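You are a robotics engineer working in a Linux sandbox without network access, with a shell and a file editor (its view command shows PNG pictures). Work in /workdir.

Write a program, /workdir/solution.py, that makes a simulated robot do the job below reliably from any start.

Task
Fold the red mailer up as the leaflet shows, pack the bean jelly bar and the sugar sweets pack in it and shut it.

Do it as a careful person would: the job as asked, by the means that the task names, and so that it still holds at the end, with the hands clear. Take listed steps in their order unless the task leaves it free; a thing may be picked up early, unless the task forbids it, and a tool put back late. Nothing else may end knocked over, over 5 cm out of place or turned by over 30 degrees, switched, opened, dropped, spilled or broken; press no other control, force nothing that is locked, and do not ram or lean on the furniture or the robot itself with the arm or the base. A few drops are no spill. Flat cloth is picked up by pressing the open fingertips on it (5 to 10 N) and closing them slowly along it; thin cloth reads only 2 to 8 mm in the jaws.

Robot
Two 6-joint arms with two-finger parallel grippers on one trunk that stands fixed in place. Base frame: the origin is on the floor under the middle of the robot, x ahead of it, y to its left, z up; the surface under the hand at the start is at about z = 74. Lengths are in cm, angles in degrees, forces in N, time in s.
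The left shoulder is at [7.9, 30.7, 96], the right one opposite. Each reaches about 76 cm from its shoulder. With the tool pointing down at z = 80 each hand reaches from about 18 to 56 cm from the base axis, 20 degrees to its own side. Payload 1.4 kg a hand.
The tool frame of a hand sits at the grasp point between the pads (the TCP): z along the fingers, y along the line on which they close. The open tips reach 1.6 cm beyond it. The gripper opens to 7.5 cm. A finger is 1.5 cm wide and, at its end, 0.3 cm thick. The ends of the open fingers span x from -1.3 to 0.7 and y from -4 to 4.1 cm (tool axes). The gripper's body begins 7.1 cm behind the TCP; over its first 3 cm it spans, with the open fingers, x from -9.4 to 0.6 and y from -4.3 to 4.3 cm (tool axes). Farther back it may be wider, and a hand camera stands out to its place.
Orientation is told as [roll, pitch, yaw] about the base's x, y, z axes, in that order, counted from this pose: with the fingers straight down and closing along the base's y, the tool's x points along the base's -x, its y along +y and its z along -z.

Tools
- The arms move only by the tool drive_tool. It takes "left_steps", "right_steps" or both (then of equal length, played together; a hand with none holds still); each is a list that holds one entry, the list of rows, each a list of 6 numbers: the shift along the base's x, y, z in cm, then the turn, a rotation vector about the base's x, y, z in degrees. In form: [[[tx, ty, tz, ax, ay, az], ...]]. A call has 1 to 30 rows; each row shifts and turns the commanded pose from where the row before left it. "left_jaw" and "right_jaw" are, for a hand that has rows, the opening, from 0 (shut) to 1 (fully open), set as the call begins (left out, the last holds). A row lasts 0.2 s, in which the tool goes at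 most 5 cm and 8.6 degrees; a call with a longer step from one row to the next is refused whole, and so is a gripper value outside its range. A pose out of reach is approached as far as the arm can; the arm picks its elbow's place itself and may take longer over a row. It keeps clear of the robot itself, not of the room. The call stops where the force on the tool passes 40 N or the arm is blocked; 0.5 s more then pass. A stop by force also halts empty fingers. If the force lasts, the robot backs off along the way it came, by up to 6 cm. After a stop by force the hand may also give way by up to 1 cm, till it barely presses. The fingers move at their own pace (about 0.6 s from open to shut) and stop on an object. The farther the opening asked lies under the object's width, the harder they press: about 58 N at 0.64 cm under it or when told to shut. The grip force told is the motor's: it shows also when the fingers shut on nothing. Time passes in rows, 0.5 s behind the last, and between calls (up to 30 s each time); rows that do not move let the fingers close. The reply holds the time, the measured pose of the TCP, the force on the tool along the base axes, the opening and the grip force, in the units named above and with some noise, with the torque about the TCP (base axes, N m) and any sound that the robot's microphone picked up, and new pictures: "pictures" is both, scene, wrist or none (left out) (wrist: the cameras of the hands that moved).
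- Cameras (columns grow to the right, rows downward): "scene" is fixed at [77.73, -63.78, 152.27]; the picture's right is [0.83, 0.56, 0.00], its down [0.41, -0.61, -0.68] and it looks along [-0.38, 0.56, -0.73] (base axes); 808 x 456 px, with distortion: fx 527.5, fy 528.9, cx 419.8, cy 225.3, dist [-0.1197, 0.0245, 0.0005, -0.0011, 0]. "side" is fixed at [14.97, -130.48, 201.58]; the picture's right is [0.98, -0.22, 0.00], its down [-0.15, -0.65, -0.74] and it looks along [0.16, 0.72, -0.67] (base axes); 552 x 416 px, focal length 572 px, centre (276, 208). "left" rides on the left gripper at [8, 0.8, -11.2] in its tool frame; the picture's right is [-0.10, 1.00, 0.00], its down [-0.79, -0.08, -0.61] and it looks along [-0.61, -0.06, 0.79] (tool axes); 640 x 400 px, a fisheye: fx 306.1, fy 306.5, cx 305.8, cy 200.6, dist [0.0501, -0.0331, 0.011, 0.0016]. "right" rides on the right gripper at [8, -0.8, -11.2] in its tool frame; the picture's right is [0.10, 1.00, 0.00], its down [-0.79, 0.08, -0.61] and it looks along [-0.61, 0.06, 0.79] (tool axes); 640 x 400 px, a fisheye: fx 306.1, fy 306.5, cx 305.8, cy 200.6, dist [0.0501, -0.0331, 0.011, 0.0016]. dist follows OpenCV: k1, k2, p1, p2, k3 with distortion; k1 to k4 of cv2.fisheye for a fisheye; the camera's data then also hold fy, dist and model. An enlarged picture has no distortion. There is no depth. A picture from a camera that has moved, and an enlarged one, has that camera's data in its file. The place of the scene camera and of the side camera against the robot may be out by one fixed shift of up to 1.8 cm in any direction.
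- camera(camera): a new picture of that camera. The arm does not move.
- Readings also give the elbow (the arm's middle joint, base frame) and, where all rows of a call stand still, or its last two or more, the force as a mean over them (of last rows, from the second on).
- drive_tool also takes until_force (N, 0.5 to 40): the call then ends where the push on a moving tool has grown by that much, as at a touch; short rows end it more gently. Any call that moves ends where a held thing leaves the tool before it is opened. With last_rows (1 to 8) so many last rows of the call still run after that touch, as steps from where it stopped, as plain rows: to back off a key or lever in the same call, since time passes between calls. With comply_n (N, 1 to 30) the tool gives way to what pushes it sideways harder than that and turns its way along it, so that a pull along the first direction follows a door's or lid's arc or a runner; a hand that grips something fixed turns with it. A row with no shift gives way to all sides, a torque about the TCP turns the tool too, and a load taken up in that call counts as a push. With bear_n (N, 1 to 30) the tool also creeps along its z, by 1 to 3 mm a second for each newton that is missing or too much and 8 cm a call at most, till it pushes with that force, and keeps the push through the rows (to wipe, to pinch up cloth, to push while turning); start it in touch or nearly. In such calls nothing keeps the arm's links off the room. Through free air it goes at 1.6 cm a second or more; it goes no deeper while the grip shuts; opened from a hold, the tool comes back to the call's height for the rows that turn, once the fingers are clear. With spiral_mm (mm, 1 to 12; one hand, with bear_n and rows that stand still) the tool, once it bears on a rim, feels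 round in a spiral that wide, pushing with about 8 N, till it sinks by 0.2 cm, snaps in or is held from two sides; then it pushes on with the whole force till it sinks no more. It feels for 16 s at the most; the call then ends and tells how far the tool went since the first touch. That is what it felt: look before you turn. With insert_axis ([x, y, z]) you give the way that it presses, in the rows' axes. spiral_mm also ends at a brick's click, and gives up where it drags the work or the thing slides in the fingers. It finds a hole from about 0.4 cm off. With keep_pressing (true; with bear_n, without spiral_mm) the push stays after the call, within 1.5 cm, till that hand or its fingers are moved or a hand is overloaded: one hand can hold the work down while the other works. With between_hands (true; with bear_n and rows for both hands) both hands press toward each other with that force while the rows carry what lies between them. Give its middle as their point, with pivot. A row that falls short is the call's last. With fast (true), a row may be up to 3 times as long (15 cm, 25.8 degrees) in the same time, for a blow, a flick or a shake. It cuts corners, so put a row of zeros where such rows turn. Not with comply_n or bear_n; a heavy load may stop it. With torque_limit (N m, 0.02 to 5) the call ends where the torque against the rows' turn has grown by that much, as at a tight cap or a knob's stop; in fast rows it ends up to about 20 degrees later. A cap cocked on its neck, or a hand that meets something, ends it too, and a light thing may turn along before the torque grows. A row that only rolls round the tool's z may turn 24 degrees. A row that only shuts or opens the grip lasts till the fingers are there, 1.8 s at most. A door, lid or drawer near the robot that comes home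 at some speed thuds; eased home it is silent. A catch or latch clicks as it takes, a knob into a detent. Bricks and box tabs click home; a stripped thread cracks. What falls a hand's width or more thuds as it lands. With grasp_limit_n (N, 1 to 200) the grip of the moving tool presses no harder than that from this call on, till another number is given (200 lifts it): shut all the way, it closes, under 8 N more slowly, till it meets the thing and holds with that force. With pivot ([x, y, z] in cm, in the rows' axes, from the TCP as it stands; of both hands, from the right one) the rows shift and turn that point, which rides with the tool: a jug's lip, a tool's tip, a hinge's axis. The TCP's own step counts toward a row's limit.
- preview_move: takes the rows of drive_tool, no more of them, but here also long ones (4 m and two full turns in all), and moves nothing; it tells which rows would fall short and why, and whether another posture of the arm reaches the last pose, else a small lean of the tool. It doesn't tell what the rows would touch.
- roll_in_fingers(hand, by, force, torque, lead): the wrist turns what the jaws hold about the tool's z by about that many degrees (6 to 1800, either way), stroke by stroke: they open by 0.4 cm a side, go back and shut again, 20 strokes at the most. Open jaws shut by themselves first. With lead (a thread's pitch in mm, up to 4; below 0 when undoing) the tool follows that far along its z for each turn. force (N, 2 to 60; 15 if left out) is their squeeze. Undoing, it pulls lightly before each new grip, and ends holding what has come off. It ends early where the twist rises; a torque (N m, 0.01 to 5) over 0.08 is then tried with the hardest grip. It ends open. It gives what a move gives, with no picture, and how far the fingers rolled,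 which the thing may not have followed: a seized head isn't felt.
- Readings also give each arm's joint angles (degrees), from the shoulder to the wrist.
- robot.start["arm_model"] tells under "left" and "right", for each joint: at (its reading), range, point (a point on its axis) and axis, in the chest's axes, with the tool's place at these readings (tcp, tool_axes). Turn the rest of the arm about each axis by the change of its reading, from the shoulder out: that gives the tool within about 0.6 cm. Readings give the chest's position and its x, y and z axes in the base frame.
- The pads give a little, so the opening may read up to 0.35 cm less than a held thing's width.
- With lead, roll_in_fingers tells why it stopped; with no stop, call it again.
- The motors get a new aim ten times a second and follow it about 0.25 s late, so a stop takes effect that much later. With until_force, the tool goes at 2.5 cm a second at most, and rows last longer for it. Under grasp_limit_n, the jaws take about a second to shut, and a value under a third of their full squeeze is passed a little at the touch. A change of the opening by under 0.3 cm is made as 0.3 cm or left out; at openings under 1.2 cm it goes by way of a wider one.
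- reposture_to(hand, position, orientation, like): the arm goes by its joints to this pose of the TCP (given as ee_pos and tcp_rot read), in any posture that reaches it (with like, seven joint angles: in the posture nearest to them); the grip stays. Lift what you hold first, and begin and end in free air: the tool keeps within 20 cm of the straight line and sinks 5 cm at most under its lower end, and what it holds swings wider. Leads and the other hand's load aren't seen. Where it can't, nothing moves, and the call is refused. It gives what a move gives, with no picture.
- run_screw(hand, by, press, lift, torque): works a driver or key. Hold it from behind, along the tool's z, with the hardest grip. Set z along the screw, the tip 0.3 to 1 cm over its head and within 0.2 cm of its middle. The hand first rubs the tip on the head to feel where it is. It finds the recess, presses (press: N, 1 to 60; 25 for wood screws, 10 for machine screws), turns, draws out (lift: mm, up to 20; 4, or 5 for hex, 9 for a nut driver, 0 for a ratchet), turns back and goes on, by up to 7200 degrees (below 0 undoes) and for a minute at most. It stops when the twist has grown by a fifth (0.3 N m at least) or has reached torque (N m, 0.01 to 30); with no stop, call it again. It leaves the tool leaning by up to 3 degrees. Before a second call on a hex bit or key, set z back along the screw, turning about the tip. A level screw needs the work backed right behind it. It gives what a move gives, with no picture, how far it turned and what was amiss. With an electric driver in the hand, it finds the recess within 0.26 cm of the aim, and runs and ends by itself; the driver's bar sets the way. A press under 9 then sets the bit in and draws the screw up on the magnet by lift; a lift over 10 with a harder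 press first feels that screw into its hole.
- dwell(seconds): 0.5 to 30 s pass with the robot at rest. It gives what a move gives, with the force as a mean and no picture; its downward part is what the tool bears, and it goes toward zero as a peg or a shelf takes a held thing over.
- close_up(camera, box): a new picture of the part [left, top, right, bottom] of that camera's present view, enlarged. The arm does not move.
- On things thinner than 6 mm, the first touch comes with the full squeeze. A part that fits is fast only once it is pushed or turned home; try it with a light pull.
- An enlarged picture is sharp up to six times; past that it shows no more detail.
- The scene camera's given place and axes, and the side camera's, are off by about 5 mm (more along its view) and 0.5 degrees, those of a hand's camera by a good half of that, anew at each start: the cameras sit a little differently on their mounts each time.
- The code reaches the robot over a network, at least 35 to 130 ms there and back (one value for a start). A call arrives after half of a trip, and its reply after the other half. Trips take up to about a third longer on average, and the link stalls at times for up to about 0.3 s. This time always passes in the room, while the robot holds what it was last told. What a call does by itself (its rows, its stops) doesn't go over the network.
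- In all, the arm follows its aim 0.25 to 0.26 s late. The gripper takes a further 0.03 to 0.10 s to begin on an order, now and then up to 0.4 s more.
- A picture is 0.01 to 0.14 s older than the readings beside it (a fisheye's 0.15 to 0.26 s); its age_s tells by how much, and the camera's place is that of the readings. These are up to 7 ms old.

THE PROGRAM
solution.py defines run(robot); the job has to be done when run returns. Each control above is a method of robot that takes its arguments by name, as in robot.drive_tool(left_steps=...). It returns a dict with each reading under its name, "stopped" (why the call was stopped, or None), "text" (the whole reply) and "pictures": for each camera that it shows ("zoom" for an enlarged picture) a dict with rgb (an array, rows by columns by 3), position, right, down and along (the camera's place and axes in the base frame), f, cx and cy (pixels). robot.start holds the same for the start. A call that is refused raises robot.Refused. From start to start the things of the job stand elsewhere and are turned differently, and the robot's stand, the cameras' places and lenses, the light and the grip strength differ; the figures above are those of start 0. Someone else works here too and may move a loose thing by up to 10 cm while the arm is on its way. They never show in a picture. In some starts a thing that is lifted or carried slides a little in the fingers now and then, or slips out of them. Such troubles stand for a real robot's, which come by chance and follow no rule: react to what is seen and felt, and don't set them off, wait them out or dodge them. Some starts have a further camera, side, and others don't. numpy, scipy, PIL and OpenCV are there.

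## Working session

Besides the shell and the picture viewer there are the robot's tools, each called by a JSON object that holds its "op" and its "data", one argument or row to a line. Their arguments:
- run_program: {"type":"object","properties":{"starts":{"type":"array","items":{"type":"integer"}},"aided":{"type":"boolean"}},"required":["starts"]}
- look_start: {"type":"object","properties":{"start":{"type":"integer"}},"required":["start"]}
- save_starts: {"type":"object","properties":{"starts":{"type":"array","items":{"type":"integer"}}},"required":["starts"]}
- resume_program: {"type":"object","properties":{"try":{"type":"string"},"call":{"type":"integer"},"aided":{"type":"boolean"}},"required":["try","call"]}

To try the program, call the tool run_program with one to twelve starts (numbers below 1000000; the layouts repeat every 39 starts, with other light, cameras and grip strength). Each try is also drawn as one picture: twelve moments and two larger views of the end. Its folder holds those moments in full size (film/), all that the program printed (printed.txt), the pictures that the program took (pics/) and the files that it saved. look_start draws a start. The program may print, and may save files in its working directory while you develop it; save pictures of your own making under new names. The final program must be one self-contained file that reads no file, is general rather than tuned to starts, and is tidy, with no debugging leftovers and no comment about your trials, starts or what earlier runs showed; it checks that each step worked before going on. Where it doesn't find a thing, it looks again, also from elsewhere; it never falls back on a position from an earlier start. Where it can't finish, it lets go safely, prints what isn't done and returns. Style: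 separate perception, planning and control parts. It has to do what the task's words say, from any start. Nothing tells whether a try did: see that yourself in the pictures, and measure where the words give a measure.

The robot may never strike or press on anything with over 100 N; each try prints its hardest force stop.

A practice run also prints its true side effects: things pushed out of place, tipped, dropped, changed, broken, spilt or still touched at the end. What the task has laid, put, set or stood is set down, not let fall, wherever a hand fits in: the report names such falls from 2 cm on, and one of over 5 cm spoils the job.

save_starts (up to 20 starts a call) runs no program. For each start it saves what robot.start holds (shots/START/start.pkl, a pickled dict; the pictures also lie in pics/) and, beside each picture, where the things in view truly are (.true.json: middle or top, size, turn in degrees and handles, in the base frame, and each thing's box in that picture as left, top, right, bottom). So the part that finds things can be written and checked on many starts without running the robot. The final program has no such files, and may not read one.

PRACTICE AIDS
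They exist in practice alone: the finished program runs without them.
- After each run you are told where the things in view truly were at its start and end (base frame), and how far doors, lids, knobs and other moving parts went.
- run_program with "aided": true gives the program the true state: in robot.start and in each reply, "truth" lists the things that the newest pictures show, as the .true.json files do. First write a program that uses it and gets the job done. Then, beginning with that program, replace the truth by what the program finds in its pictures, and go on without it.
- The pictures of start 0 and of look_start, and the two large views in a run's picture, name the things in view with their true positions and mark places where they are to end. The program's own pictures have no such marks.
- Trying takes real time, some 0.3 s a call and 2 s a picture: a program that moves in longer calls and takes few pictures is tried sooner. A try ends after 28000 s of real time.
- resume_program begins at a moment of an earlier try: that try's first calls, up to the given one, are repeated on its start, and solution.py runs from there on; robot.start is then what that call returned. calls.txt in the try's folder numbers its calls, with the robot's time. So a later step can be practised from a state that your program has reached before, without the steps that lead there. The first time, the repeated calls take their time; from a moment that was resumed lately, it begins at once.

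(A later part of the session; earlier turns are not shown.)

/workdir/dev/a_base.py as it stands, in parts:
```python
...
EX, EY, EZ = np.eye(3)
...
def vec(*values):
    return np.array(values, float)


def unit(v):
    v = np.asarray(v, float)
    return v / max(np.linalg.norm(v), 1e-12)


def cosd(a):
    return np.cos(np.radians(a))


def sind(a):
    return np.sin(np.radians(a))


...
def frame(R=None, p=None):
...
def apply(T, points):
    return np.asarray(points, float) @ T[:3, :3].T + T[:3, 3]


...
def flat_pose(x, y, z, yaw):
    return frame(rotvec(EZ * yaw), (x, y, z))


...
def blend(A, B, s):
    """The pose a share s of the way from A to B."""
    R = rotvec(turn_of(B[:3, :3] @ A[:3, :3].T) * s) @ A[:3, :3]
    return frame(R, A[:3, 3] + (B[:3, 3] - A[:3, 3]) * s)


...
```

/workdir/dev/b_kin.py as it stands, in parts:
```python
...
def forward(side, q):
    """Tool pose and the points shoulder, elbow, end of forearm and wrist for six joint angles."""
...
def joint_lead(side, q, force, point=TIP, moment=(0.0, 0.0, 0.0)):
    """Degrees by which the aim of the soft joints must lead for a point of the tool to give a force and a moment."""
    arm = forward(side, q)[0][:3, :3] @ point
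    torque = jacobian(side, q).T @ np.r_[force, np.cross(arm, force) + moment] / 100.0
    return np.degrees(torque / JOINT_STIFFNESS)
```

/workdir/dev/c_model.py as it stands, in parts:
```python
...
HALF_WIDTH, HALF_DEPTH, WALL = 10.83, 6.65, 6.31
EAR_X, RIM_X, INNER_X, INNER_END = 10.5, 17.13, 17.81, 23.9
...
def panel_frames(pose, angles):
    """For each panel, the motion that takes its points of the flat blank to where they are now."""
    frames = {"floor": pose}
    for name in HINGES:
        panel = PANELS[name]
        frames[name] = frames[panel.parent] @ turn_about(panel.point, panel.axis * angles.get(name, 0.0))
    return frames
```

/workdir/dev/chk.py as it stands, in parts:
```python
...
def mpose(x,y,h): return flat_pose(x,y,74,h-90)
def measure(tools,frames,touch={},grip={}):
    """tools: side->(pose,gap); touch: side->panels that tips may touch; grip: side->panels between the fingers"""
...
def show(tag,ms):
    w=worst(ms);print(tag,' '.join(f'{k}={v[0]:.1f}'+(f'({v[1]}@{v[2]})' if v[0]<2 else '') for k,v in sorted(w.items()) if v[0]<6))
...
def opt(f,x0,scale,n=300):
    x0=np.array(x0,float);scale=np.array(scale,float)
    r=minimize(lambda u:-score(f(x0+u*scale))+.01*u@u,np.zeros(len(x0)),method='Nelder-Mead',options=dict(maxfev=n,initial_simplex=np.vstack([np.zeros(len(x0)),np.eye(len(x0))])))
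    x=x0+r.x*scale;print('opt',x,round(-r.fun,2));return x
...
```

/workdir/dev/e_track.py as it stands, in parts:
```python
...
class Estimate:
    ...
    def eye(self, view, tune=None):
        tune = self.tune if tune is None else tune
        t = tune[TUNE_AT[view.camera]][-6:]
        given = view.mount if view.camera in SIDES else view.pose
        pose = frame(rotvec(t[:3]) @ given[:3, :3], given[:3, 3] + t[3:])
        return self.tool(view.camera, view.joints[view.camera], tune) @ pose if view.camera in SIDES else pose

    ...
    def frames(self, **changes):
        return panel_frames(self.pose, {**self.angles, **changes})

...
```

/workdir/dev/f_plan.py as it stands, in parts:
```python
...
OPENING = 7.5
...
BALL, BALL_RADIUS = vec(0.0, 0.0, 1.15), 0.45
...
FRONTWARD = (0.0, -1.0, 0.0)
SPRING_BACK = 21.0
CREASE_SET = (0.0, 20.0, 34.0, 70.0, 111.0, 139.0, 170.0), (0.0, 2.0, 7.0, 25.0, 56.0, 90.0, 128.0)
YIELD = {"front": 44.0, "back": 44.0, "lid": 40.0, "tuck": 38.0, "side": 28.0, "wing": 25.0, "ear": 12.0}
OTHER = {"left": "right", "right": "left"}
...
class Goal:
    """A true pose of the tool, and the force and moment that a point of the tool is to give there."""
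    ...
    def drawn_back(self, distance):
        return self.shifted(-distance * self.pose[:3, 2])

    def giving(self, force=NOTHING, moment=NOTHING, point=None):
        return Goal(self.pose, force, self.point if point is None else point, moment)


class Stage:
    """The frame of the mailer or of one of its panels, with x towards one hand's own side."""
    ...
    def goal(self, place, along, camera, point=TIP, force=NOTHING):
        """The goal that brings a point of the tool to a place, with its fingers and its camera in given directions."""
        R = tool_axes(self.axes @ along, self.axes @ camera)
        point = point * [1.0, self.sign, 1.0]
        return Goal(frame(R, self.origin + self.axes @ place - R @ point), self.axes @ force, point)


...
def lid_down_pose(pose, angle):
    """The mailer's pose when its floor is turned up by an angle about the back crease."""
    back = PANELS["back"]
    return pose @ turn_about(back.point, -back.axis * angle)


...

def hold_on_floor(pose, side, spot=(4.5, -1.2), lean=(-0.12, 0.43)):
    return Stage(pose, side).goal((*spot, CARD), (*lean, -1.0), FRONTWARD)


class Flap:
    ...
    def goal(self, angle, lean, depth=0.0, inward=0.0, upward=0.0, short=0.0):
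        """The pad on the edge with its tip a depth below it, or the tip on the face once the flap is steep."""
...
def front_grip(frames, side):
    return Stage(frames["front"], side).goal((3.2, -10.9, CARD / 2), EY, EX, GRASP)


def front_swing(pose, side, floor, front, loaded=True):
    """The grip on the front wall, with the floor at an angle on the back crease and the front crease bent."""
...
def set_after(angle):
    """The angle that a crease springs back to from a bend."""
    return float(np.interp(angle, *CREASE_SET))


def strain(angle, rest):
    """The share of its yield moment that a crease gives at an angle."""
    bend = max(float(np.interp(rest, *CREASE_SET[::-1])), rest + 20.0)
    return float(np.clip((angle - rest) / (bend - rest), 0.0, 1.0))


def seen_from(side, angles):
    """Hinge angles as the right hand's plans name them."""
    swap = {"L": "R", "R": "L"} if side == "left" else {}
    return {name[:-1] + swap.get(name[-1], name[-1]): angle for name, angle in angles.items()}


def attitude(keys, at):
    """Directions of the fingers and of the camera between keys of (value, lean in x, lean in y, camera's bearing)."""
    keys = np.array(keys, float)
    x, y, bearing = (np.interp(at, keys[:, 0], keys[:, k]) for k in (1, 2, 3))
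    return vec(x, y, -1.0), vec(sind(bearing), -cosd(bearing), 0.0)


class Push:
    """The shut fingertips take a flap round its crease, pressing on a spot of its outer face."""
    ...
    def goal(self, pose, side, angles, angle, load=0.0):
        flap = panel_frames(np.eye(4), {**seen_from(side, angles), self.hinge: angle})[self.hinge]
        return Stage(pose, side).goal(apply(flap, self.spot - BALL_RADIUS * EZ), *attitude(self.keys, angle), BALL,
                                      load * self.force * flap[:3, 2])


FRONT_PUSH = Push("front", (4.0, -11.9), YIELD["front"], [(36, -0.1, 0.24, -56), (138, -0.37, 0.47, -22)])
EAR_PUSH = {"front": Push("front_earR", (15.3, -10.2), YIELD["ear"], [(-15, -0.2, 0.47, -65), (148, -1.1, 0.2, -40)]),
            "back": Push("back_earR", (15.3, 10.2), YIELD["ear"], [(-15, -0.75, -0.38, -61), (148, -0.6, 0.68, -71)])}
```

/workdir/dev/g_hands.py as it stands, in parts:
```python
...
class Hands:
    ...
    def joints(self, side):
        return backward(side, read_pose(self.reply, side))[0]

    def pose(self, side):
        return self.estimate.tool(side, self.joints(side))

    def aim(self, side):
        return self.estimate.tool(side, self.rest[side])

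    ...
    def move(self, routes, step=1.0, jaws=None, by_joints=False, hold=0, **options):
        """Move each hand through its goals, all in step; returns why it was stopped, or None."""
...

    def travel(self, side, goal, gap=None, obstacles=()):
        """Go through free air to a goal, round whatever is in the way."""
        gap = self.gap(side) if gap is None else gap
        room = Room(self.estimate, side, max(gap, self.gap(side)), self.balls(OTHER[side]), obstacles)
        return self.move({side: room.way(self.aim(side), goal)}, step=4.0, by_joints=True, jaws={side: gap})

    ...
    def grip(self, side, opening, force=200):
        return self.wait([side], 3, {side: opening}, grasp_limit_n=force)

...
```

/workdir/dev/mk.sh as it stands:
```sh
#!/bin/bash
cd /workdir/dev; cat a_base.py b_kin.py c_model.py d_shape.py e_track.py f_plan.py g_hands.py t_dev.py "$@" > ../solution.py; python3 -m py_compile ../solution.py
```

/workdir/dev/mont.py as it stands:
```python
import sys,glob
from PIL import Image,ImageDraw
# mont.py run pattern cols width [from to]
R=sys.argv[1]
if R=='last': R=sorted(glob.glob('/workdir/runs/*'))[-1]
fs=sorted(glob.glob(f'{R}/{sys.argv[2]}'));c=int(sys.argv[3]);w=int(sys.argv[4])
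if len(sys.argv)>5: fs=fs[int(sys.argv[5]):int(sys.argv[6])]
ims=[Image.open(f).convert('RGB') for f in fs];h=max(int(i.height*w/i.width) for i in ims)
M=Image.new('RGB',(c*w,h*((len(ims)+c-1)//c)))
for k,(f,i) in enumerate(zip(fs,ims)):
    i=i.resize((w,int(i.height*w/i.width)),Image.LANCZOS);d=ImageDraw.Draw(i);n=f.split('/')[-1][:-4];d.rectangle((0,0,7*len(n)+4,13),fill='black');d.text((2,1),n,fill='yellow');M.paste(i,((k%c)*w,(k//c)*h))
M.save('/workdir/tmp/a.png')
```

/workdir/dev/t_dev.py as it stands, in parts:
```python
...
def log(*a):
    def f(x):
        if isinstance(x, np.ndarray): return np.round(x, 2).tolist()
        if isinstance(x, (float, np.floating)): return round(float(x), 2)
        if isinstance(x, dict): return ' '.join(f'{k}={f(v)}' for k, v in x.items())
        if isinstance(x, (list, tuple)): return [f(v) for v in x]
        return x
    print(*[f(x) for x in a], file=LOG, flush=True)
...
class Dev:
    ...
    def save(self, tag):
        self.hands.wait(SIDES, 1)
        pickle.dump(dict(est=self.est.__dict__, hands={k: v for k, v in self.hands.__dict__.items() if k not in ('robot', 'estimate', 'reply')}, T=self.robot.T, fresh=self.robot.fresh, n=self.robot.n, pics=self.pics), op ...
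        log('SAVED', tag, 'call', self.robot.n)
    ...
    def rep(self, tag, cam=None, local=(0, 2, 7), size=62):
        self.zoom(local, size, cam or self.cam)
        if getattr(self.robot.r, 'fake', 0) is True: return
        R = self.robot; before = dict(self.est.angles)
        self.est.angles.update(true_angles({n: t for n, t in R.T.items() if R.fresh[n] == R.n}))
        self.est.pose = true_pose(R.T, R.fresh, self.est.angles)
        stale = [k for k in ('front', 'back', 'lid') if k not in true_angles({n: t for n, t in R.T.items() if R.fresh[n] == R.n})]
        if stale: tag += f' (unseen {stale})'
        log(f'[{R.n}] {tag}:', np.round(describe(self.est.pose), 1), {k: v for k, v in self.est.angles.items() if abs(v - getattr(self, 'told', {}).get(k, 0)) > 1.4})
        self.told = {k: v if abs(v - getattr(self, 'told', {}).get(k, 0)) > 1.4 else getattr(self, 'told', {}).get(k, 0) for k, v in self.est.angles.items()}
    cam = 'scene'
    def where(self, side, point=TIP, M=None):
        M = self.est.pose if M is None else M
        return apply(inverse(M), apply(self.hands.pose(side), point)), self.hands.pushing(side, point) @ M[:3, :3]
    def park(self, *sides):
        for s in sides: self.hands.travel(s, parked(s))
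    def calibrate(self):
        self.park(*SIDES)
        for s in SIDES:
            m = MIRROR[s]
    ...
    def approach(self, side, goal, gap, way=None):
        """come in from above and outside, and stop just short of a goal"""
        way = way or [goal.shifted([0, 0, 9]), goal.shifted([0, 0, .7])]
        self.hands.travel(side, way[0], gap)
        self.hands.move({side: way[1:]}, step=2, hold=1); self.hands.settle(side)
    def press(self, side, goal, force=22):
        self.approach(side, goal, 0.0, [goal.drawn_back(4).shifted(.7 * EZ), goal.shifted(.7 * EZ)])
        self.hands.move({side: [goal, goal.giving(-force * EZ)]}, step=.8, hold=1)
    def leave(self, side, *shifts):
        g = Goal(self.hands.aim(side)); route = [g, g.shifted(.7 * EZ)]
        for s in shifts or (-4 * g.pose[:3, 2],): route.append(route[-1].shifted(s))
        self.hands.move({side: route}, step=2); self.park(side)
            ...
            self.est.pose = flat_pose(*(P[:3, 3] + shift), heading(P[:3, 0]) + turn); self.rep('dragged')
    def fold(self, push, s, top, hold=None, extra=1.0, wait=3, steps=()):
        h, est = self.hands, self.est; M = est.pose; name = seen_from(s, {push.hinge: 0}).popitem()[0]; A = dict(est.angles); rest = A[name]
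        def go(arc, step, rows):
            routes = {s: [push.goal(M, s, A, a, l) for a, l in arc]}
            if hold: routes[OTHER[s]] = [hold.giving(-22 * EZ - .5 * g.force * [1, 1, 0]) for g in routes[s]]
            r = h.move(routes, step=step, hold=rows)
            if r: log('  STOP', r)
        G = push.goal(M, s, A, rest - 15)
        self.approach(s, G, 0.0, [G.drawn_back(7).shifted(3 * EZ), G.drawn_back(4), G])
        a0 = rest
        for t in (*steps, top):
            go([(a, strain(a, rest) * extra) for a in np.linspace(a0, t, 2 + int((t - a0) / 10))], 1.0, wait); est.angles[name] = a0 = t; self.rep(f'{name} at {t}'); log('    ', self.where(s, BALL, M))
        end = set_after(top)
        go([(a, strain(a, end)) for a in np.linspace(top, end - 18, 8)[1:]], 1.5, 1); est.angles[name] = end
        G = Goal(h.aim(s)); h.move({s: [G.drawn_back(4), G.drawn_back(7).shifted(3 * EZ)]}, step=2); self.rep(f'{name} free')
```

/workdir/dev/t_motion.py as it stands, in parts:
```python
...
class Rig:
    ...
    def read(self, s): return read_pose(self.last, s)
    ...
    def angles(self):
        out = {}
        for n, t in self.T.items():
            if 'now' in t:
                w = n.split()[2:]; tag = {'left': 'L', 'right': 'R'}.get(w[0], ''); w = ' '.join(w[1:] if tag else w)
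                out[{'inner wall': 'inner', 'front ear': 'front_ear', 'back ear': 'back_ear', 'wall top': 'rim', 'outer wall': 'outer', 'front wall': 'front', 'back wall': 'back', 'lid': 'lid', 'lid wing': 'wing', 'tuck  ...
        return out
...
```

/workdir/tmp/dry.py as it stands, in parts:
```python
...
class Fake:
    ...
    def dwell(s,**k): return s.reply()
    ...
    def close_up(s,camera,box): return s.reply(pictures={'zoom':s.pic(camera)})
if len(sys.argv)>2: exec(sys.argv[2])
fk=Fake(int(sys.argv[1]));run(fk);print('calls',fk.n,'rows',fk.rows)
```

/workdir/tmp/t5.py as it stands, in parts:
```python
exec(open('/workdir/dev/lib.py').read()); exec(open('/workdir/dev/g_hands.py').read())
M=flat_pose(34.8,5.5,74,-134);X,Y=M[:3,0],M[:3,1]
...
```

View /workdir/tmp/a.png

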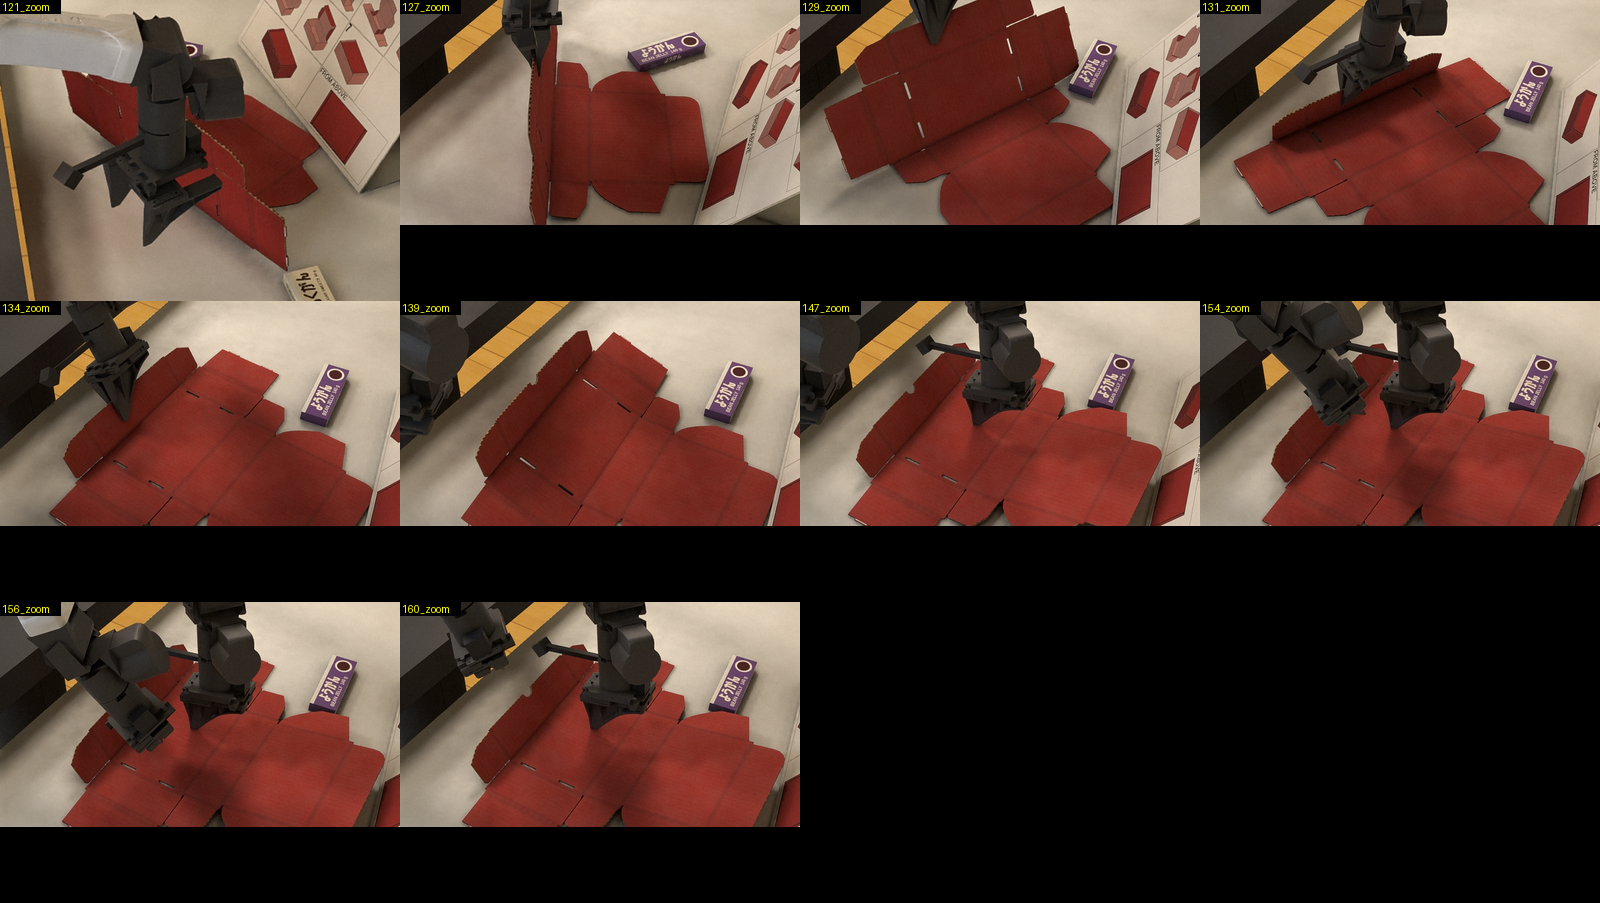

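```bash
cd /workdir; cat > dev/x6.py <<'EOF'
def run(robot):
    d = Dev(robot, '/workdir/runs/024_start0/up.pkl'); h, est = d.hands, d.est; s = 'right'
    M = flat_pose(34.2, -10.5, 74, -58.9); est.pose = lid_down_pose(M, 82); est.angles.update(back=77, lid=6)
    G = front_grip(est.frames(), s)
    d.approach(s, G, 4.5, [G.drawn_back(5), G]); h.grip(s, 0, 40); d.rep('gripped')
    N = flat_pose(31, -10, 74, -75)
    h.move({s: [front_swing(frame(None, .6 * EZ) @ blend(M, N, u), s, 82, 0, False) for u in (0, .5, 1)]}, step=2, hold=1); est.pose = lid_down_pose(N, 82)
    for a in (70, 55):
        h.move({s: front_swing(frame(None, .6 * EZ) @ N, s, a, 0, False)}, step=2, hold=3); d.rep(f'tilt {a}'); log(est.angles['back'], est.angles['lid'])
    h.move({s: front_swing(N, s, 52, 0, False)}, step=2)
    for us in ((.1, .25), (.5,), (.75, 1)):
        h.move({s: [front_swing(N, s, 52 * (1 - u), 90 * u + 10) for u in us]}, step=1.2, hold=3); d.rep(f'swing {us}'); log(est.angles['back'], est.angles['lid'])
    d.robot.dwell(seconds=20); d.rep('later'); d.save('swung')
EOF
dev/mk.sh x6.py; sed -i "s#^if len(sys.argv)>2: exec(sys.argv\[2\])#_D=Dev.__init__\ndef _init(self,robot,saved=None):\n    _D(self,robot,saved)\n    if saved:\n        for x in SIDES: robot.P[x]=self.hands.sent[x]\n        self.hands.reply=robot.reply()\nDev.__init__=_init\nif len(sys.argv)>2: exec(sys.argv[2])#" tmp/dry.py; python3 tmp/dry.py 0
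```

```text
1 {'rslack': 0.9} ['move:906', 'travel:953', 'approach:1079', 'run:1124']
calls 20 rows 65
```

{"op": "resume_program", "data": {
  "try": "024_start0",
  "call": 93,
  "aided": true
}}

```text
start 0: the program ran to its end; ended at 215 s after 20 calls; force stops 0; side effects: gift front is still touched; picture: runs/027_start0/film.png
truly, at the start (base frame, cm): red mailer middle [33.7, -12.4, 74.1], turned -80.0 degrees; bean jelly bar middle [48.9, 19.3, 74.9], turned 72.0 degrees; red mailer inside top [34.1, -12.3, 74.3], turned -80.0 degrees; sugar sweets pack middle [55.3, -33.0, 74.9], turned 94.0 degrees; red mailer right inner wall middle [37.3, -33.0, 74.1], turned to 0.0 degrees (shut 90.0, open 0.0); red mailer right front ear middle [26.5, -27.4, 74.1], turned to -0.0 degrees (shut 90.0, open 0.0); red mailer right wall top middle [36.7, -29.6, 74.1], turned to 0.0 degrees (shut 90.0, open 0.0); red mailer right outer wall middle [36.1, -26.2, 74.1], turned to 0.0 degrees (shut 90.0, open 0.0); red mailer left inner wall middle [30.0, 8.2, 74.1], turned to 0.0 degrees (shut 90.0, open 0.0); red mailer left wall top middle [30.6, 4.8, 74.1], turned to 0.0 degrees (shut 90.0, open 0.0); red mailer right back ear middle [45.5, -24.0, 74.1], turned to 0.0 degrees (shut 90.0, open 0.0); red mailer left outer wall middle [31.2, 1.4, 74.1], turned to 0.0 degrees (shut 90.0, open 0.0); red mailer left back ear middle [40.9, 2.5, 74.1], turned to 0.0 degrees (shut 90.0, open 0.0); red mailer front wall middle [24.0, -14.1, 74.1], turned to 0.0 degrees (shut 90.0, open 0.0)
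truly, at the end (base frame, cm): red mailer middle [30.2, -10.4, 74.5], turned -75.0 degrees; bean jelly bar middle [47.7, 21.3, 74.9], turned 58.0 degrees; red mailer inside top [30.6, -10.3, 74.6], turned -75.0 degrees; sugar sweets pack middle [55.3, -33.0, 74.9], turned 94.0 degrees; red mailer front wall middle [24.4, -11.9, 77.8], turned to 99.2 degrees (shut 90.0, open 0.0); red mailer right front ear middle [27.9, -24.9, 77.7], turned to 0.0 degrees (shut 90.0, open 0.0); red mailer right outer wall middle [33.9, -23.9, 74.5], turned to 0.0 degrees (shut 90.0, open 0.0); red mailer back wall middle [38.2, -8.2, 76.9], turned to 61.4 degrees (shut 90.0, open 0.0); red mailer right wall top middle [34.8, -27.2, 74.5], turned to -0.0 degrees (shut 90.0, open 0.0); red mailer left front ear middle [20.9, 1.1, 77.7], turned to 0.0 degrees (shut 90.0, open 0.0); red mailer right back ear middle [41.7, -21.2, 76.7], turned to -0.6 degrees (shut 90.0, open 0.0); red mailer left outer wall middle [26.6, 3.2, 74.5], turned to 0.3 degrees (shut 90.0, open 0.0); red mailer right inner wall middle [35.7, -30.6, 74.5], turned to -0.0 degrees (shut 90.0, open 0.0); red mailer lid middle [42.4, -7.1, 85.4], turned to 6.2 degrees (shut 90.0, open 0.0); red mailer left wall top middle [25.7, 6.5, 74.5], turned to 0.0 degrees (shut 90.0, open 0.0); red mailer left back ear middle [34.7, 4.8, 76.7], turned to -0.6 degrees (shut 90.0, open 0.0)
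truly, parts that move: red mailer right inner wall turns from 90 (shut) to 0 (open) degrees: 0 at the start, 0 to 0 on the way, -0 at the end; red mailer right front ear turns from 90 (shut) to 0 (open) degrees: -0 at the start, -0 to -0 on the way, 0 at the end; red mailer right wall top turns from 90 (shut) to 0 (open) degrees: 0 at the start, 0 to 0 on the way, -0 at the end; red mailer right outer wall turns from 90 (shut) to 0 (open) degrees: 0 at the start, -0.1 to 0 on the way, 0 at the end; red mailer left inner wall turns from 90 (shut) to 0 (open) degrees: 0 at the start, 0 to 0 on the way, 0 at the end; red mailer left wall top turns from 90 (shut) to 0 (open) degrees: 0 at the start, 0 to 0 on the way, 0 at the end; red mailer right back ear turns from 90 (shut) to 0 (open) degrees: 0 at the start, -0.7 to 0 on the way, -0.6 at the end; red mailer left outer wall turns from 90 (shut) to 0 (open) degrees: 0 at the start, -0.1 to 0.3 on the way, 0.3 at the end
```

```bash
cd /workdir; cat $(ls -d runs/* | tail -1)/log.txt; python3 dev/mont.py last 'pics/*zoom.png' 3 400 -6 99
```

```text
[98] gripped: [39.4, -7.4, 81.2, 31.1, 80.2] front=3.5 back=75.6 lid=5.5
[101] tilt 70: [34.7, -9.0, 81.6, 14.8, 72.3] front=-1.3 back=64.9
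64.9 6.2
[103] tilt 55: [32.7, -9.5, 80.5, 15.1, 58.7] back=61.7
61.7 6.2
[106] swing (0.1, 0.25): [31.1, -9.9, 78.4, 15.2, 40.6] front=32.5
61.2 6.2
[108] swing (0.5,): [30.3, -10.2, 77.2, 15.2, 28.3] front=54.7
61.2 6.2
[110] swing (0.75, 1): [30.2, -10.4, 74.4, 15.0, 2.5] front=98.9
61.4 6.2
[112] later: [30.2, -10.3, 74.4, 15.1, 2.4] 
SAVED swung call 113
```

View /workdir/tmp/a.png

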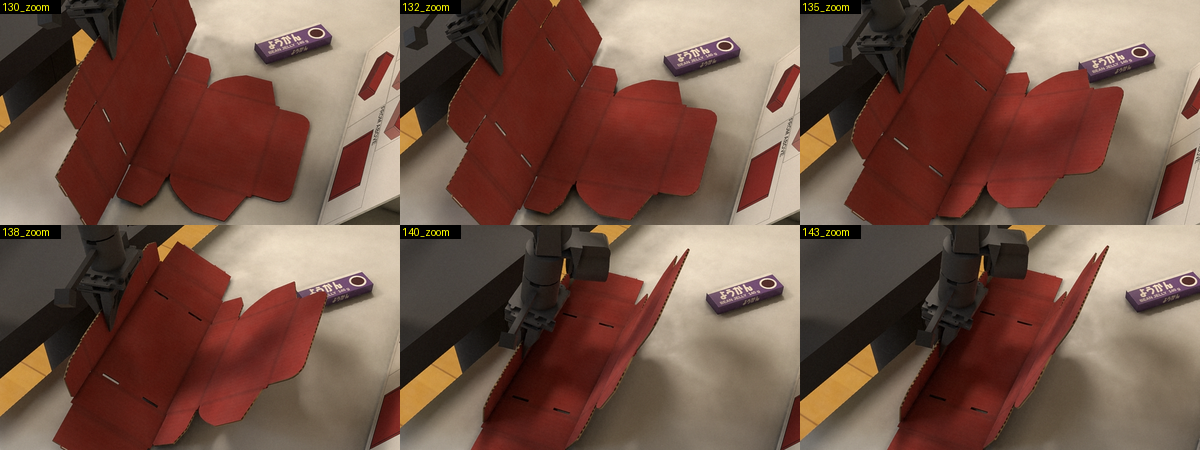

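```bash
cd /workdir; cat > tmp/p2.py <<'EOF'
exec(open('/workdir/dev/chk.py').read())
for back in (61,70):
 for x,y,hd in ((36,0,-30),(36,0,-45),(36,0,-60),(36,-8,-30),(36,-8,-45),(36,-8,-15),(34,-8,0)):
  N=mpose(x,y,hd);ms=[]
  for a in (90,105,120,132,142):
    ms.append(measure({'right':(front_swing(N,'right',0,a).pose,.2)},panel_frames(N,dict(front=a,back=back,lid=6)),grip={'right':['front']}))
  show(f'{back} {x} {y} {hd}',ms)
for x,y,hd in ((34,-10.5,31),(34,-10.5,40),(41,-10.5,31),(41,-10.5,40)):
  N=mpose(x,y,hd);ms=[]
  for fl,a in ((85,0),(70,0),(55,0),(45,22),(35,45),(20,70),(0,90)):
    ms.append(measure({'right':(front_swing(N,'right',fl,a).pose,.2)},panel_frames(lid_down_pose(N,fl),dict(front=a,back=max(61,fl),lid=6)),grip={'right':['front']}))
  show(f'in place {x} {y} {hd}',ms)
EOF
python3 tmp/p2.py
```

```text
61 36 0 -30 rcard=-3.0(lid:48@4) rslack=0.6(@4) rtable=3.9
61 36 0 -45 rcard=-2.5(lid:48@4) rslack=3.6 rtable=3.9 rtrunk=5.5
61 36 0 -60 rcard=-1.6(lid:41@4) rslack=4.4 rtable=3.9 rtrunk=5.2
61 36 -8 -30 rcard=-4.0(lid:49@4) rslack=1.0(@4) rtable=3.9
61 36 -8 -45 rcard=-3.4(lid:48@4) rslack=3.1 rtable=3.9 rtrunk=5.5
61 36 -8 -15 rcard=-3.0(lid:47@4) rslack=-0.7(@4) rtable=3.9
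61 34 -8 0 rcard=-3.9(tuck:52@4) rslack=-1.1(@4) rtable=3.9 rtrunk=5.8
70 36 0 -30 rcard=-3.6(tuck:52@4) rslack=0.6(@4) rtable=3.9
70 36 0 -45 rcard=-3.4(lid:47@4) rslack=3.6 rtable=3.9 rtrunk=5.5
70 36 0 -60 rcard=-3.0(lid:50@4) rslack=4.4 rtable=3.9 rtrunk=5.2
70 36 -8 -30 rcard=-4.0(tuck:52@4) rslack=1.0(@4) rtable=3.9
70 36 -8 -45 rcard=-3.5(lid:49@4) rslack=3.1 rtable=3.9 rtrunk=5.5
70 36 -8 -15 rcard=-3.8(tuck:49@3) rslack=-0.7(@4) rtable=3.9
70 34 -8 0 rcard=-3.9(tuck:53@4) rslack=-1.1(@4) rtable=3.9 rtrunk=5.8
in place 34 -10.5 31 rcard=4.1 rslack=3.2 rtrunk=4.7
in place 34 -10.5 40 rcard=4.1 rslack=3.0 rtrunk=5.0
in place 41 -10.5 31 rcard=4.1 rslack=2.5
in place 41 -10.5 40 rcard=4.1 rslack=2.0
```

```bash
cd /workdir; python3 - <<'EOF'
s=open('dev/f_plan.py').read()
s=s.replace("CREASE_SET = (0.0, 20.0, 34.0, 70.0, 111.0, 139.0, 170.0), (0.0, 2.0, 7.0, 25.0, 56.0, 90.0, 128.0)","CREASE_SET = (0.0, 20.0, 34.0, 100.0, 140.0, 170.0), (0.0, 5.0, 14.0, 54.0, 81.0, 100.0)")
s+='''

def roll_over(pose, side, outer, bend, load=0.0, gap=OPENING):
    """The open hand's inner fingertip on the inner wall, which is bent over the top of the outer one."""
    wall = panel_frames(np.eye(4), {"outerR": outer, "rimR": bend / 2, "innerR": bend / 2})["innerR"]
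    lean = np.interp(outer + bend, (60.0, 130.0, 180.0, 225.0), (45.0, 40.0, 25.0, 8.0))
    way = wall[:3, 2] if outer + bend < 180.0 else -EZ / max(-wall[2, 2], 0.6)
    lever = 4.9 + WALL * np.clip((92.0 - outer) / 10.0, 0.0, 1.0)
    return Stage(pose, side).goal(apply(wall, (INNER_X + 4.3, -1.0, -0.2)), (-sind(lean), 0.3, -cosd(lean)), FRONTWARD,
                                  vec(0.0, gap / 2 + 0.15, 1.4), load * YIELD["side"] / lever * way)


def straddle(pose, side, gap, height=3.0):
    """The hand astride a side wall, its outer finger on the outer wall."""
    return Stage(pose, side).goal((HALF_WIDTH + 0.15 - gap / 2, -1.0, height), (0.0, 0.3, -1.0), FRONTWARD)
'''
open('dev/f_plan.py','w').write(s)
s=open('dev/t_dev.py').read()
s=s.replace("stale = [k for k in ('front', 'back', 'lid')","stale = [k for k in self.watch").replace("    cam = 'scene'\n","    cam = 'scene'; watch = ('front', 'back')\n")
open('dev/t_dev.py','w').write(s)
EOF
cat > dev/x6.py <<'EOF'
def front_fold(d):
    h, est = d.hands, d.est; s = 'right'
    M = flat_pose(34.2, -10.5, 74, -58.9); est.pose = lid_down_pose(M, 82); est.angles.update(back=77, lid=6)
    G = front_grip(est.frames(), s)
    d.approach(s, G, 4.5, [G.drawn_back(5), G]); h.grip(s, 0, 40)
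    N = flat_pose(36, 0, 74, -145); K = flat_pose(40, 0, 74, -90); M = frame(None, vec(-2, 0, 0)) @ M
    route = [front_swing(frame(None, .4 * EZ) @ M, s, a, 0, False) for a in (80, 66, 52)] + [front_swing(M, s, 52 * (1 - u), 80 * u + 10) for u in (.1, .25, .5, .75, 1)]
    route += [front_swing(blend(M, N, u), s, 0, 90) for u in (.25, .5, .75, 1)]
    h.move({s: route}, step=1.3, hold=1); est.pose = N; est.angles['front'] = 90; est.angles['back'] = 61; d.rep('turned')
    h.move({s: [front_swing(N, s, -1, a) for a in (105, 120, 132, 143)]}, step=1.2, hold=8); est.angles['front'] = 138; d.rep('deep')
    route = [front_swing(N, s, 0, a).giving(-3.3 * strain(a, 78) * EZ) for a in (125, 110, 95, 85)] + [front_swing(blend(N, K, u), s, 0, 85).giving(-.5 * EZ) for u in (.25, .5, .75, 1)] + [front_swing(K, s, 0, 80, False)]
    h.move({s: route}, step=1.5, hold=2); est.pose = K; est.angles['front'] = 80; d.rep('back')
    h.grip(s, 3); h.move({s: Goal(h.aim(s)).drawn_back(5)}, step=2); d.park(s); d.rep('walls'); d.save('walls')
def ears(d, s):
    hold = hold_on_floor(d.est.pose, OTHER[s]); d.press(OTHER[s], hold); d.rep('held')
    for wall in ('front', 'back'): d.fold(EAR_PUSH[wall], s, 150, hold)
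    d.park(s); return hold
def run(robot):
    d = Dev(robot, '/workdir/runs/024_start0/up.pkl'); front_fold(d)
    ears(d, 'right'); d.leave('left'); ears(d, 'left'); d.leave('right'); d.save('ears')
EOF
dev/mk.sh x6.py; python3 tmp/dry.py 0
```

```text
1 {'rslack': 0.9} ['move:921', 'travel:968', 'approach:1094', 'front_fold:1139']
9 {'rcard': 0.4} ['move:921', 'front_fold:1146', 'run:1153']
27 {'rslack': -5.6} ['move:921', 'travel:968', 'approach:1094', 'fold:1128']
28 {'rslack': -4.9} ['move:921', 'approach:1095', 'fold:1128', 'ears:1150']
29 {'rslack': -0.7} ['move:921', 'go:1125', 'fold:1131', 'ears:1150']
35 {'lcard': -1.3} ['move:921', 'leave:1102', 'run:1154']
48 {'lslack': -3.9} ['move:921', 'travel:968', 'approach:1094', 'fold:1128']
49 {'lslack': -3.2} ['move:921', 'approach:1095', 'fold:1128', 'ears:1150']
56 {'rcard': -1.6} ['move:921', 'leave:1102', 'run:1154']
calls 59 rows 469
```

```bash
cd /workdir; cat > tmp/p2.py <<'EOF'
exec(open('/workdir/dev/chk.py').read())
M=mpose(39,0,0);EARS=dict(front_earR=88,front_earL=88,back_earR=88,back_earL=88)
def route(hinge,spot,a0,a1,p,h):
    P=Push(hinge,spot,1,[(a0,*p[:3]),(a1,*p[3:6])]);ms=[]
    for base in (dict(front=76,back=58,lid=6,**EARS),dict(front=83,back=76,lid=6,**EARS)):
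      for a in np.linspace(a0,a1,4):
        F=panel_frames(M,{**base,hinge:a});G=P.goal(M,'right',base,a)
        ms.append(measure({'right':(G.pose,0),'left':(hold_on_floor(M,'left',h[:2],h[2:]).pose,0)},F,{'right':[hinge],'left':['floor']}))
        if a==a0: ms.append(measure({'right':(G.drawn_back(6).pose,0)},F))
    return ms
sc=[.3,.3,30]*2;h=[4.5,-.5,-.2,.3]
for hinge,spot,p in (('front_earR',(15.3,-10.0),[-.2,.47,-65,-1.1,.2,-40]),('back_earR',(15.3,10.0),[-.9,-.2,-61,-.6,.5,-71])):
    f=lambda x:route(hinge,spot,-15,156,x[:6],h)
    x=opt(f,p,sc,300);show(hinge,f(x))
EOF
python3 tmp/p2.py
```

```text
opt [ -0.05   0.59 -70.17  -1.29   0.19 -17.5 ] 0.27
front_earR hands=4.9 lcard=1.4(front_earL:28@0) rcard=0.8(front_earR:3@0) rslack=1.5(@0) rtable=4.9 rtrunk=1.8(@0)
opt [ -1.28   0.65 -20.05  -1.05   0.55 -84.94] 0.07
back_earR hands=4.7 lcard=1.4(front_earL:28@0) rcard=0.8(back_earR:3@5) rslack=2.4 rtable=2.5
```

```bash
cd /workdir; sed -i "s/        if a==a0: ms.append/        ms[-1]['face']=((G.pose[:3,2]@F[hinge][:3,2]-(.1 if a==a0 else .2))*8,'')\n        if a==a0: ms.append/; s/\[-.9,-.2,-61,-.6,.5,-71\]/[-1.5,-.9,-30,-1.,.5,-80]/; s/\[-.2,.47,-65,-1.1,.2,-40\]/[-.4,.7,-65,-1.1,.2,-30]/;s/sc,300/sc,400/" tmp/p2.py; python3 tmp/p2.py
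```

```text
opt [ -0.05   0.61 -70.34  -1.47   0.13  -7.61] 0.12
front_earR face=1.1(@9) hands=4.9 lcard=1.4(front_earL:28@0) rcard=0.9(front_earR:3@0) rslack=1.4(@1) rtable=4.8 rtrunk=1.7(@0)
opt [ -0.75  -0.51 -61.11  -1.02   0.5  -79.26] -2.89
back_earR face=-2.5(@0) hands=4.8 lcard=1.4(front_earL:28@0) rcard=0.2(back_earR:16@0) rslack=-2.3(@6) rtable=0.7(@0)
```

```bash
cd /workdir; python3 - <<'EOF'
s=open('dev/f_plan.py').read()
s=s.replace('''        return Stage(pose, side).goal(apply(flap, self.spot - BALL_RADIUS * EZ), *attitude(self.keys, angle), BALL,
                                      load * self.force * flap[:3, 2])''','''        along, camera = attitude(self.keys, angle)
        overhang = np.tan(np.arcsin(np.clip(-unit(along) @ flap[:3, 2], 0.0, 0.7)))
        place = apply(flap, self.spot - (BALL_RADIUS + 2.3 * overhang) * EZ)
        return Stage(pose, side).goal(place, along, camera, BALL, load * self.force * flap[:3, 2])''')
open('dev/f_plan.py','w').write(s)
EOF
cat > tmp/p2.py <<'EOF'
exec(open('/workdir/dev/chk.py').read())
M=mpose(39,0,0);EARS=dict(front_earR=88,front_earL=88,back_earR=88,back_earL=88)
def route(hinge,spot,p,h):
    P=Push(hinge,spot,1,[(-15,*p[:3]),(70,*p[3:6]),(156,*p[6:9])]);ms=[]
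    for base in (dict(front=76,back=58,lid=6,**EARS),dict(front=83,back=76,lid=6,**EARS)):
      for a in (-15,25,70,115,156):
        F=panel_frames(M,{**base,hinge:a});G=P.goal(M,'right',base,a)
        ms.append(measure({'right':(G.pose,0),'left':(hold_on_floor(M,'left',h[:2],h[2:]).pose,0)},F,{'left':['floor']},{'right':[hinge]}))
        ms[-1]['face']=((G.pose[:3,2]@F[hinge][:3,2]-np.interp(a,(-15,70),(-.7,.15)))*8,'')
        if a==-15: ms.append(measure({'right':(G.drawn_back(6).pose,0)},panel_frames(M,{**base,hinge:0})))
    return ms
sc=[.3,.3,30]*3;h=[4.5,-.5,-.2,.3]
for hinge,spot,p in (('front_earR',(14.9,-9.8),[-.3,.4,-65,-.7,.3,-50,-1.2,.15,-20]),('back_earR',(14.9,9.8),[-.7,.0,-50,-.8,.3,-60,-1.,.5,-80])):
    f=lambda x:route(hinge,spot,x,h)
    x=opt(f,p,sc,400);show(hinge,f(x))
EOF
python3 tmp/p2.py
```

```text
opt [ -0.08   0.35 -62.19  -0.71   0.31 -48.31  -1.04  -0.05 -55.3 ] 0.51
front_earR face=2.0 hands=5.1 lcard=1.4(front_earL:28@0) rcard=2.1 rslack=3.0 rtable=2.6 rtrunk=3.5
opt [ -0.9   -0.07 -33.35  -1.01   0.1  -62.27  -1.01   0.65 -80.41] 0.46
back_earR face=1.5(@0) hands=4.9 lcard=1.4(front_earL:28@0) rcard=2.0(wingR:34@11) rslack=2.1 rtable=2.1
```

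```bash
cd /workdir; python3 - <<'EOF'
s=open('dev/f_plan.py').read()
i=s.index('FRONT_PUSH =');j=s.index('def roll_over')
s=s[:i]+'''EAR_PUSH = {
    "front": Push("front_earR", (14.9, -9.8), YIELD["ear"],
                  [(-15, -0.1, 0.35, -62), (70, -0.7, 0.31, -48), (156, -1.04, -0.05, -55)]),
    "back": Push("back_earR", (14.9, 9.8), YIELD["ear"],
                 [(-15, -0.9, -0.07, -33), (70, -1.0, 0.1, -62), (156, -1.0, 0.65, -80)])}


'''+s[j:]
s=s.replace('spot=(4.5, -1.2), lean=(-0.12, 0.43)','spot=(4.5, -0.5), lean=(-0.2, 0.33)')
open('dev/f_plan.py','w').write(s)
s=open('dev/g_hands.py').read()
s=s.replace('''    def travel(self''','''    def behind(self, side, goal):
        """The newtons that a push lacks, told by how far its point trails the goal."""
        way, q = unit(goal.force), self.joints(side)
        eased = forward(side, q + joint_lead(side, q, way, goal.point))[0]
        give = way @ (apply(eased, goal.point) - apply(forward(side, q)[0], goal.point))
        return float(way @ (apply(goal.pose, goal.point) - apply(self.pose(side), goal.point)) / give)

    def push(self, side, route, spare, extra=0.0, step=1.0):
        """Push through goals one at a time, mending the planned force by up to some newtons as the card answers."""
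        for goal in route:
            extra = float(np.clip(extra, -np.linalg.norm(goal.force), spare))
            trouble = self.move({side: goal.giving(goal.force + extra * unit(goal.force))}, step)
            if trouble:
                return None
            extra += 0.6 * self.behind(side, goal)
        return extra

    def travel(self''')
open('dev/g_hands.py','w').write(s)
s=open('dev/t_dev.py').read()
s=s[:s.index('    def fold(')]+'''    def fold(self, push, s, top, wait=3, steps=(), spare=3):
        h, est = self.hands, self.est; M = est.pose; name = seen_from(s, {push.hinge: 0}).popitem()[0]; A = dict(est.angles); rest = A[name]
        G = push.goal(M, s, A, rest - 15); self.watch = (name,)
        self.approach(s, G, 0.0, [G.drawn_back(6), G])
        a0 = rest; e = 0
        for t in (*steps, top):
            route = [push.goal(M, s, A, a, .02 + .8 * strain(a, rest)) for a in np.linspace(a0, t, 2 + int((t - a0) / 18))]
            e = h.push(s, route + route[-1:], spare, e)
            if e is None: log('STOP'); e = 0
            est.angles[name] = a0 = t; self.rep(f'{name} at {t}'); log('    ', self.where(s, BALL, M), e)
        end = set_after(top)
        h.move({s: [push.goal(M, s, A, a, .6 * strain(a, end)) for a in np.linspace(top, end - 20, 7)[1:]]}, step=1.5, hold=1); est.angles[name] = end
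        h.move({s: Goal(h.aim(s)).drawn_back(6)}, step=2); self.rep(f'{name} free')
'''
open('dev/t_dev.py','w').write(s)
s=open('dev/x6.py').read()
s=s.replace("d.fold(EAR_PUSH[wall], s, 150, hold)","d.fold(EAR_PUSH[wall], s, 155, steps=(80,))").replace('K = flat_pose(40','K = flat_pose(39')
open('dev/x6.py','w').write(s)
EOF
dev/mk.sh x6.py; python3 tmp/dry.py 0
```

```text
1 {'rslack': 0.9} ['move:925', 'travel:989', 'approach:1115', 'front_fold:1158']
9 {'rcard': 0.4} ['move:925', 'front_fold:1165', 'run:1172']
63 {'lcard': -1.3} ['move:925', 'leave:1123', 'run:1173']
112 {'rcard': -1.6} ['move:925', 'leave:1123', 'run:1173']
113 {'rslack': 1.2} ['move:925', 'travel:989', 'park:1102', 'leave:1123']
calls 115 rows 456
```

{"op": "resume_program", "data": {
  "try": "024_start0",
  "call": 93,
  "aided": true
}}

```text
start 0: the program ran to its end; ended at 336 s after 125 calls; force stops 0; side effects: none; picture: runs/028_start0/film.png
truly, at the start (base frame, cm): red mailer middle [33.7, -12.4, 74.1], turned -80.0 degrees; bean jelly bar middle [48.9, 19.3, 74.9], turned 72.0 degrees; red mailer inside top [34.1, -12.3, 74.3], turned -80.0 degrees; sugar sweets pack middle [55.3, -33.0, 74.9], turned 94.0 degrees; red mailer right inner wall middle [37.3, -33.0, 74.1], turned to 0.0 degrees (shut 90.0, open 0.0); red mailer right front ear middle [26.5, -27.4, 74.1], turned to -0.0 degrees (shut 90.0, open 0.0); red mailer right wall top middle [36.7, -29.6, 74.1], turned to 0.0 degrees (shut 90.0, open 0.0); red mailer right outer wall middle [36.1, -26.2, 74.1], turned to 0.0 degrees (shut 90.0, open 0.0); red mailer left inner wall middle [30.0, 8.2, 74.1], turned to 0.0 degrees (shut 90.0, open 0.0); red mailer left wall top middle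 [30.6, 4.8, 74.1], turned to 0.0 degrees (shut 90.0, open 0.0); red mailer right back ear middle [45.5, -24.0, 74.1], turned to 0.0 degrees (shut 90.0, open 0.0); red mailer left outer wall middle [31.2, 1.4, 74.1], turned to 0.0 degrees (shut 90.0, open 0.0); red mailer left back ear middle [40.9, 2.5, 74.1], turned to 0.0 degrees (shut 90.0, open 0.0); red mailer front wall middle [24.0, -14.1, 74.1], turned to 0.0 degrees (shut 90.0, open 0.0)
truly, at the end (base frame, cm): red mailer middle [38.9, -0.5, 74.1], turned -91.0 degrees; bean jelly bar middle [51.8, 28.6, 74.9], turned 83.0 degrees; red mailer inside top [39.3, -0.5, 74.3], turned -91.0 degrees; sugar sweets pack middle [55.3, -33.0, 74.9], turned 94.0 degrees; red mailer right inner wall middle [38.6, -21.4, 74.2], turned to -0.0 degrees (shut 90.0, open 0.0); red mailer left inner wall middle [39.1, 20.5, 74.2], turned to 0.0 degrees (shut 90.0, open 0.0); red mailer right wall top middle [38.7, -17.9, 74.2], turned to -0.0 degrees (shut 90.0, open 0.0); red mailer right front ear middle [33.6, -11.2, 78.1], turned to 83.5 degrees (shut 90.0, open 0.0); red mailer left wall top middle [39.1, 17.0, 74.2], turned to -0.1 degrees (shut 90.0, open 0.0); red mailer left front ear middle [33.8, 10.5, 78.1], turned to 82.9 degrees (shut 90.0, open 0.0); red mailer right outer wall middle [38.7, -14.4, 74.2], turned to 0.1 degrees (shut 90.0, open 0.0); red mailer left outer wall middle [39.0, 13.5, 74.2], turned to 0.6 degrees (shut 90.0, open 0.0); red mailer right lid wing middle [51.5, -12.7, 85.6], turned to 0.1 degrees (shut 90.0, open 0.0); red mailer right back ear middle [44.4, -11.4, 78.3], turned to 82.3 degrees (shut 90.0, open 0.0); red mailer left lid wing middle [51.7, 11.5, 85.6], turned to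 0.3 degrees (shut 90.0, open 0.0); red mailer left back ear middle [44.7, 10.2, 78.3], turned to 85.5 degrees (shut 90.0, open 0.0)
truly, parts that move: red mailer right inner wall turns from 90 (shut) to 0 (open) degrees: 0 at the start, 0 to 0 on the way, -0 at the end; red mailer right front ear turns from 90 (shut) to 0 (open) degrees: -0 at the start, -6.5 to 157.4 on the way, 83.5 at the end; red mailer right wall top turns from 90 (shut) to 0 (open) degrees: 0 at the start, 0 to 0 on the way, -0 at the end; red mailer right outer wall turns from 90 (shut) to 0 (open) degrees: 0 at the start, -0.1 to 0.3 on the way, 0.1 at the end; red mailer left inner wall turns from 90 (shut) to 0 (open) degrees: 0 at the start, 0 to 0 on the way, 0 at the end; red mailer left wall top turns from 90 (shut) to 0 (open) degrees: 0 at the start, -0.1 to 0 on the way, -0.1 at the end; red mailer right back ear turns from 90 (shut) to 0 (open) degrees: 0 at the start, -0.7 to 155.2 on the way, 82.3 at the end; red mailer left outer wall turns from 90 (shut) to 0 (open) degrees: 0 at the start, -0.1 to 0.7 on the way, 0.6 at the end
```

```bash
cd /workdir; cat $(ls -d runs/* | tail -1)/log.txt; python3 dev/mont.py last 'pics/*zoom.png' 4 400 -18 -2
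```

```text
[101] turned: [35.6, 0.8, 74.0, -54.4, 0.0] front=90.7 back=60.9 lid=5.4
[103] deep: [36.1, -0.8, 74.0, -55.0, 0.0] front=139.2 front_earR=-6.5 front_earL=-6.5
[105] back: [38.8, -0.5, 74.4, -0.7, 2.5] front=77.8 front_earR=-1.0 front_earL=-1.0
[109] walls (unseen ['front', 'back']): [38.8, -0.5, 74.0, -0.7, 0.0] 
SAVED walls call 110
[116] held: [38.8, -0.5, 74.0, -0.6, 0.0] front=75.9
[128] front_earR at 80: [38.8, -0.5, 74.0, -0.7, 0.0] front=78.5 front_earR=84.0
     [[11.76, -3.41, 4.08], [-1.95, 0.53, 0.03]] -0.19
[136] front_earR at 155: [38.8, -0.4, 74.0, -0.6, 0.0] front=66.1 front_earR=156.7
     [[6.93, -5.33, 3.6], [-1.85, -0.24, -0.82]] -1.48
[139] front_earR free: [38.8, -0.4, 74.0, -0.6, 0.0] front_earR=83.5
[149] back_earR at 80: [38.8, -0.4, 74.0, -0.6, 0.0] back=73.3 back_earR=86.8
     [[11.68, 4.22, 4.95], [-1.25, 0.17, -0.43]] -1.2
[157] back_earR at 155: [38.8, -0.4, 74.0, -0.6, 0.0] back=59.4 back_earR=155.2
     [[6.95, 6.26, 4.21], [-1.21, 0.83, -1.02]] -0.7
[160] back_earR free: [38.8, -0.4, 74.0, -0.6, 0.0] back_earR=82.4
[168] held: [38.8, -0.5, 74.0, -0.6, 0.0] 
[180] front_earL at 80: [38.9, -0.5, 74.0, -0.7, 0.0] front=77.6 front_earL=82.3
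     [[-11.85, -3.81, 4.42], [0.86, 0.41, 1.46]] -1.07
[188] front_earL at 155: [38.8, -0.5, 74.0, -0.6, 0.0] front=66.1 front_earL=155.3
     [[-6.6, -5.51, 3.81], [0.79, -0.04, -0.14]] -0.97
[191] front_earL free: [38.8, -0.5, 74.0, -0.6, 0.0] front_earL=82.9
[203] back_earL at 80: [38.8, -0.5, 74.0, -0.6, 0.0] back=84.6 back_earL=81.6
     [[-11.67, 5.3, 5.14], [2.43, 0.03, -0.21]] -0.15
[211] back_earL at 155: [38.9, -0.4, 74.0, -0.5, 0.0] back=59.0 back_earL=160.3
     [[-6.71, 6.42, 4.02], [0.31, 0.58, -0.01]] -2.94
[214] back_earL free: [38.9, -0.4, 74.0, -0.5, 0.0] back_earL=85.5
SAVED ears call 218
```

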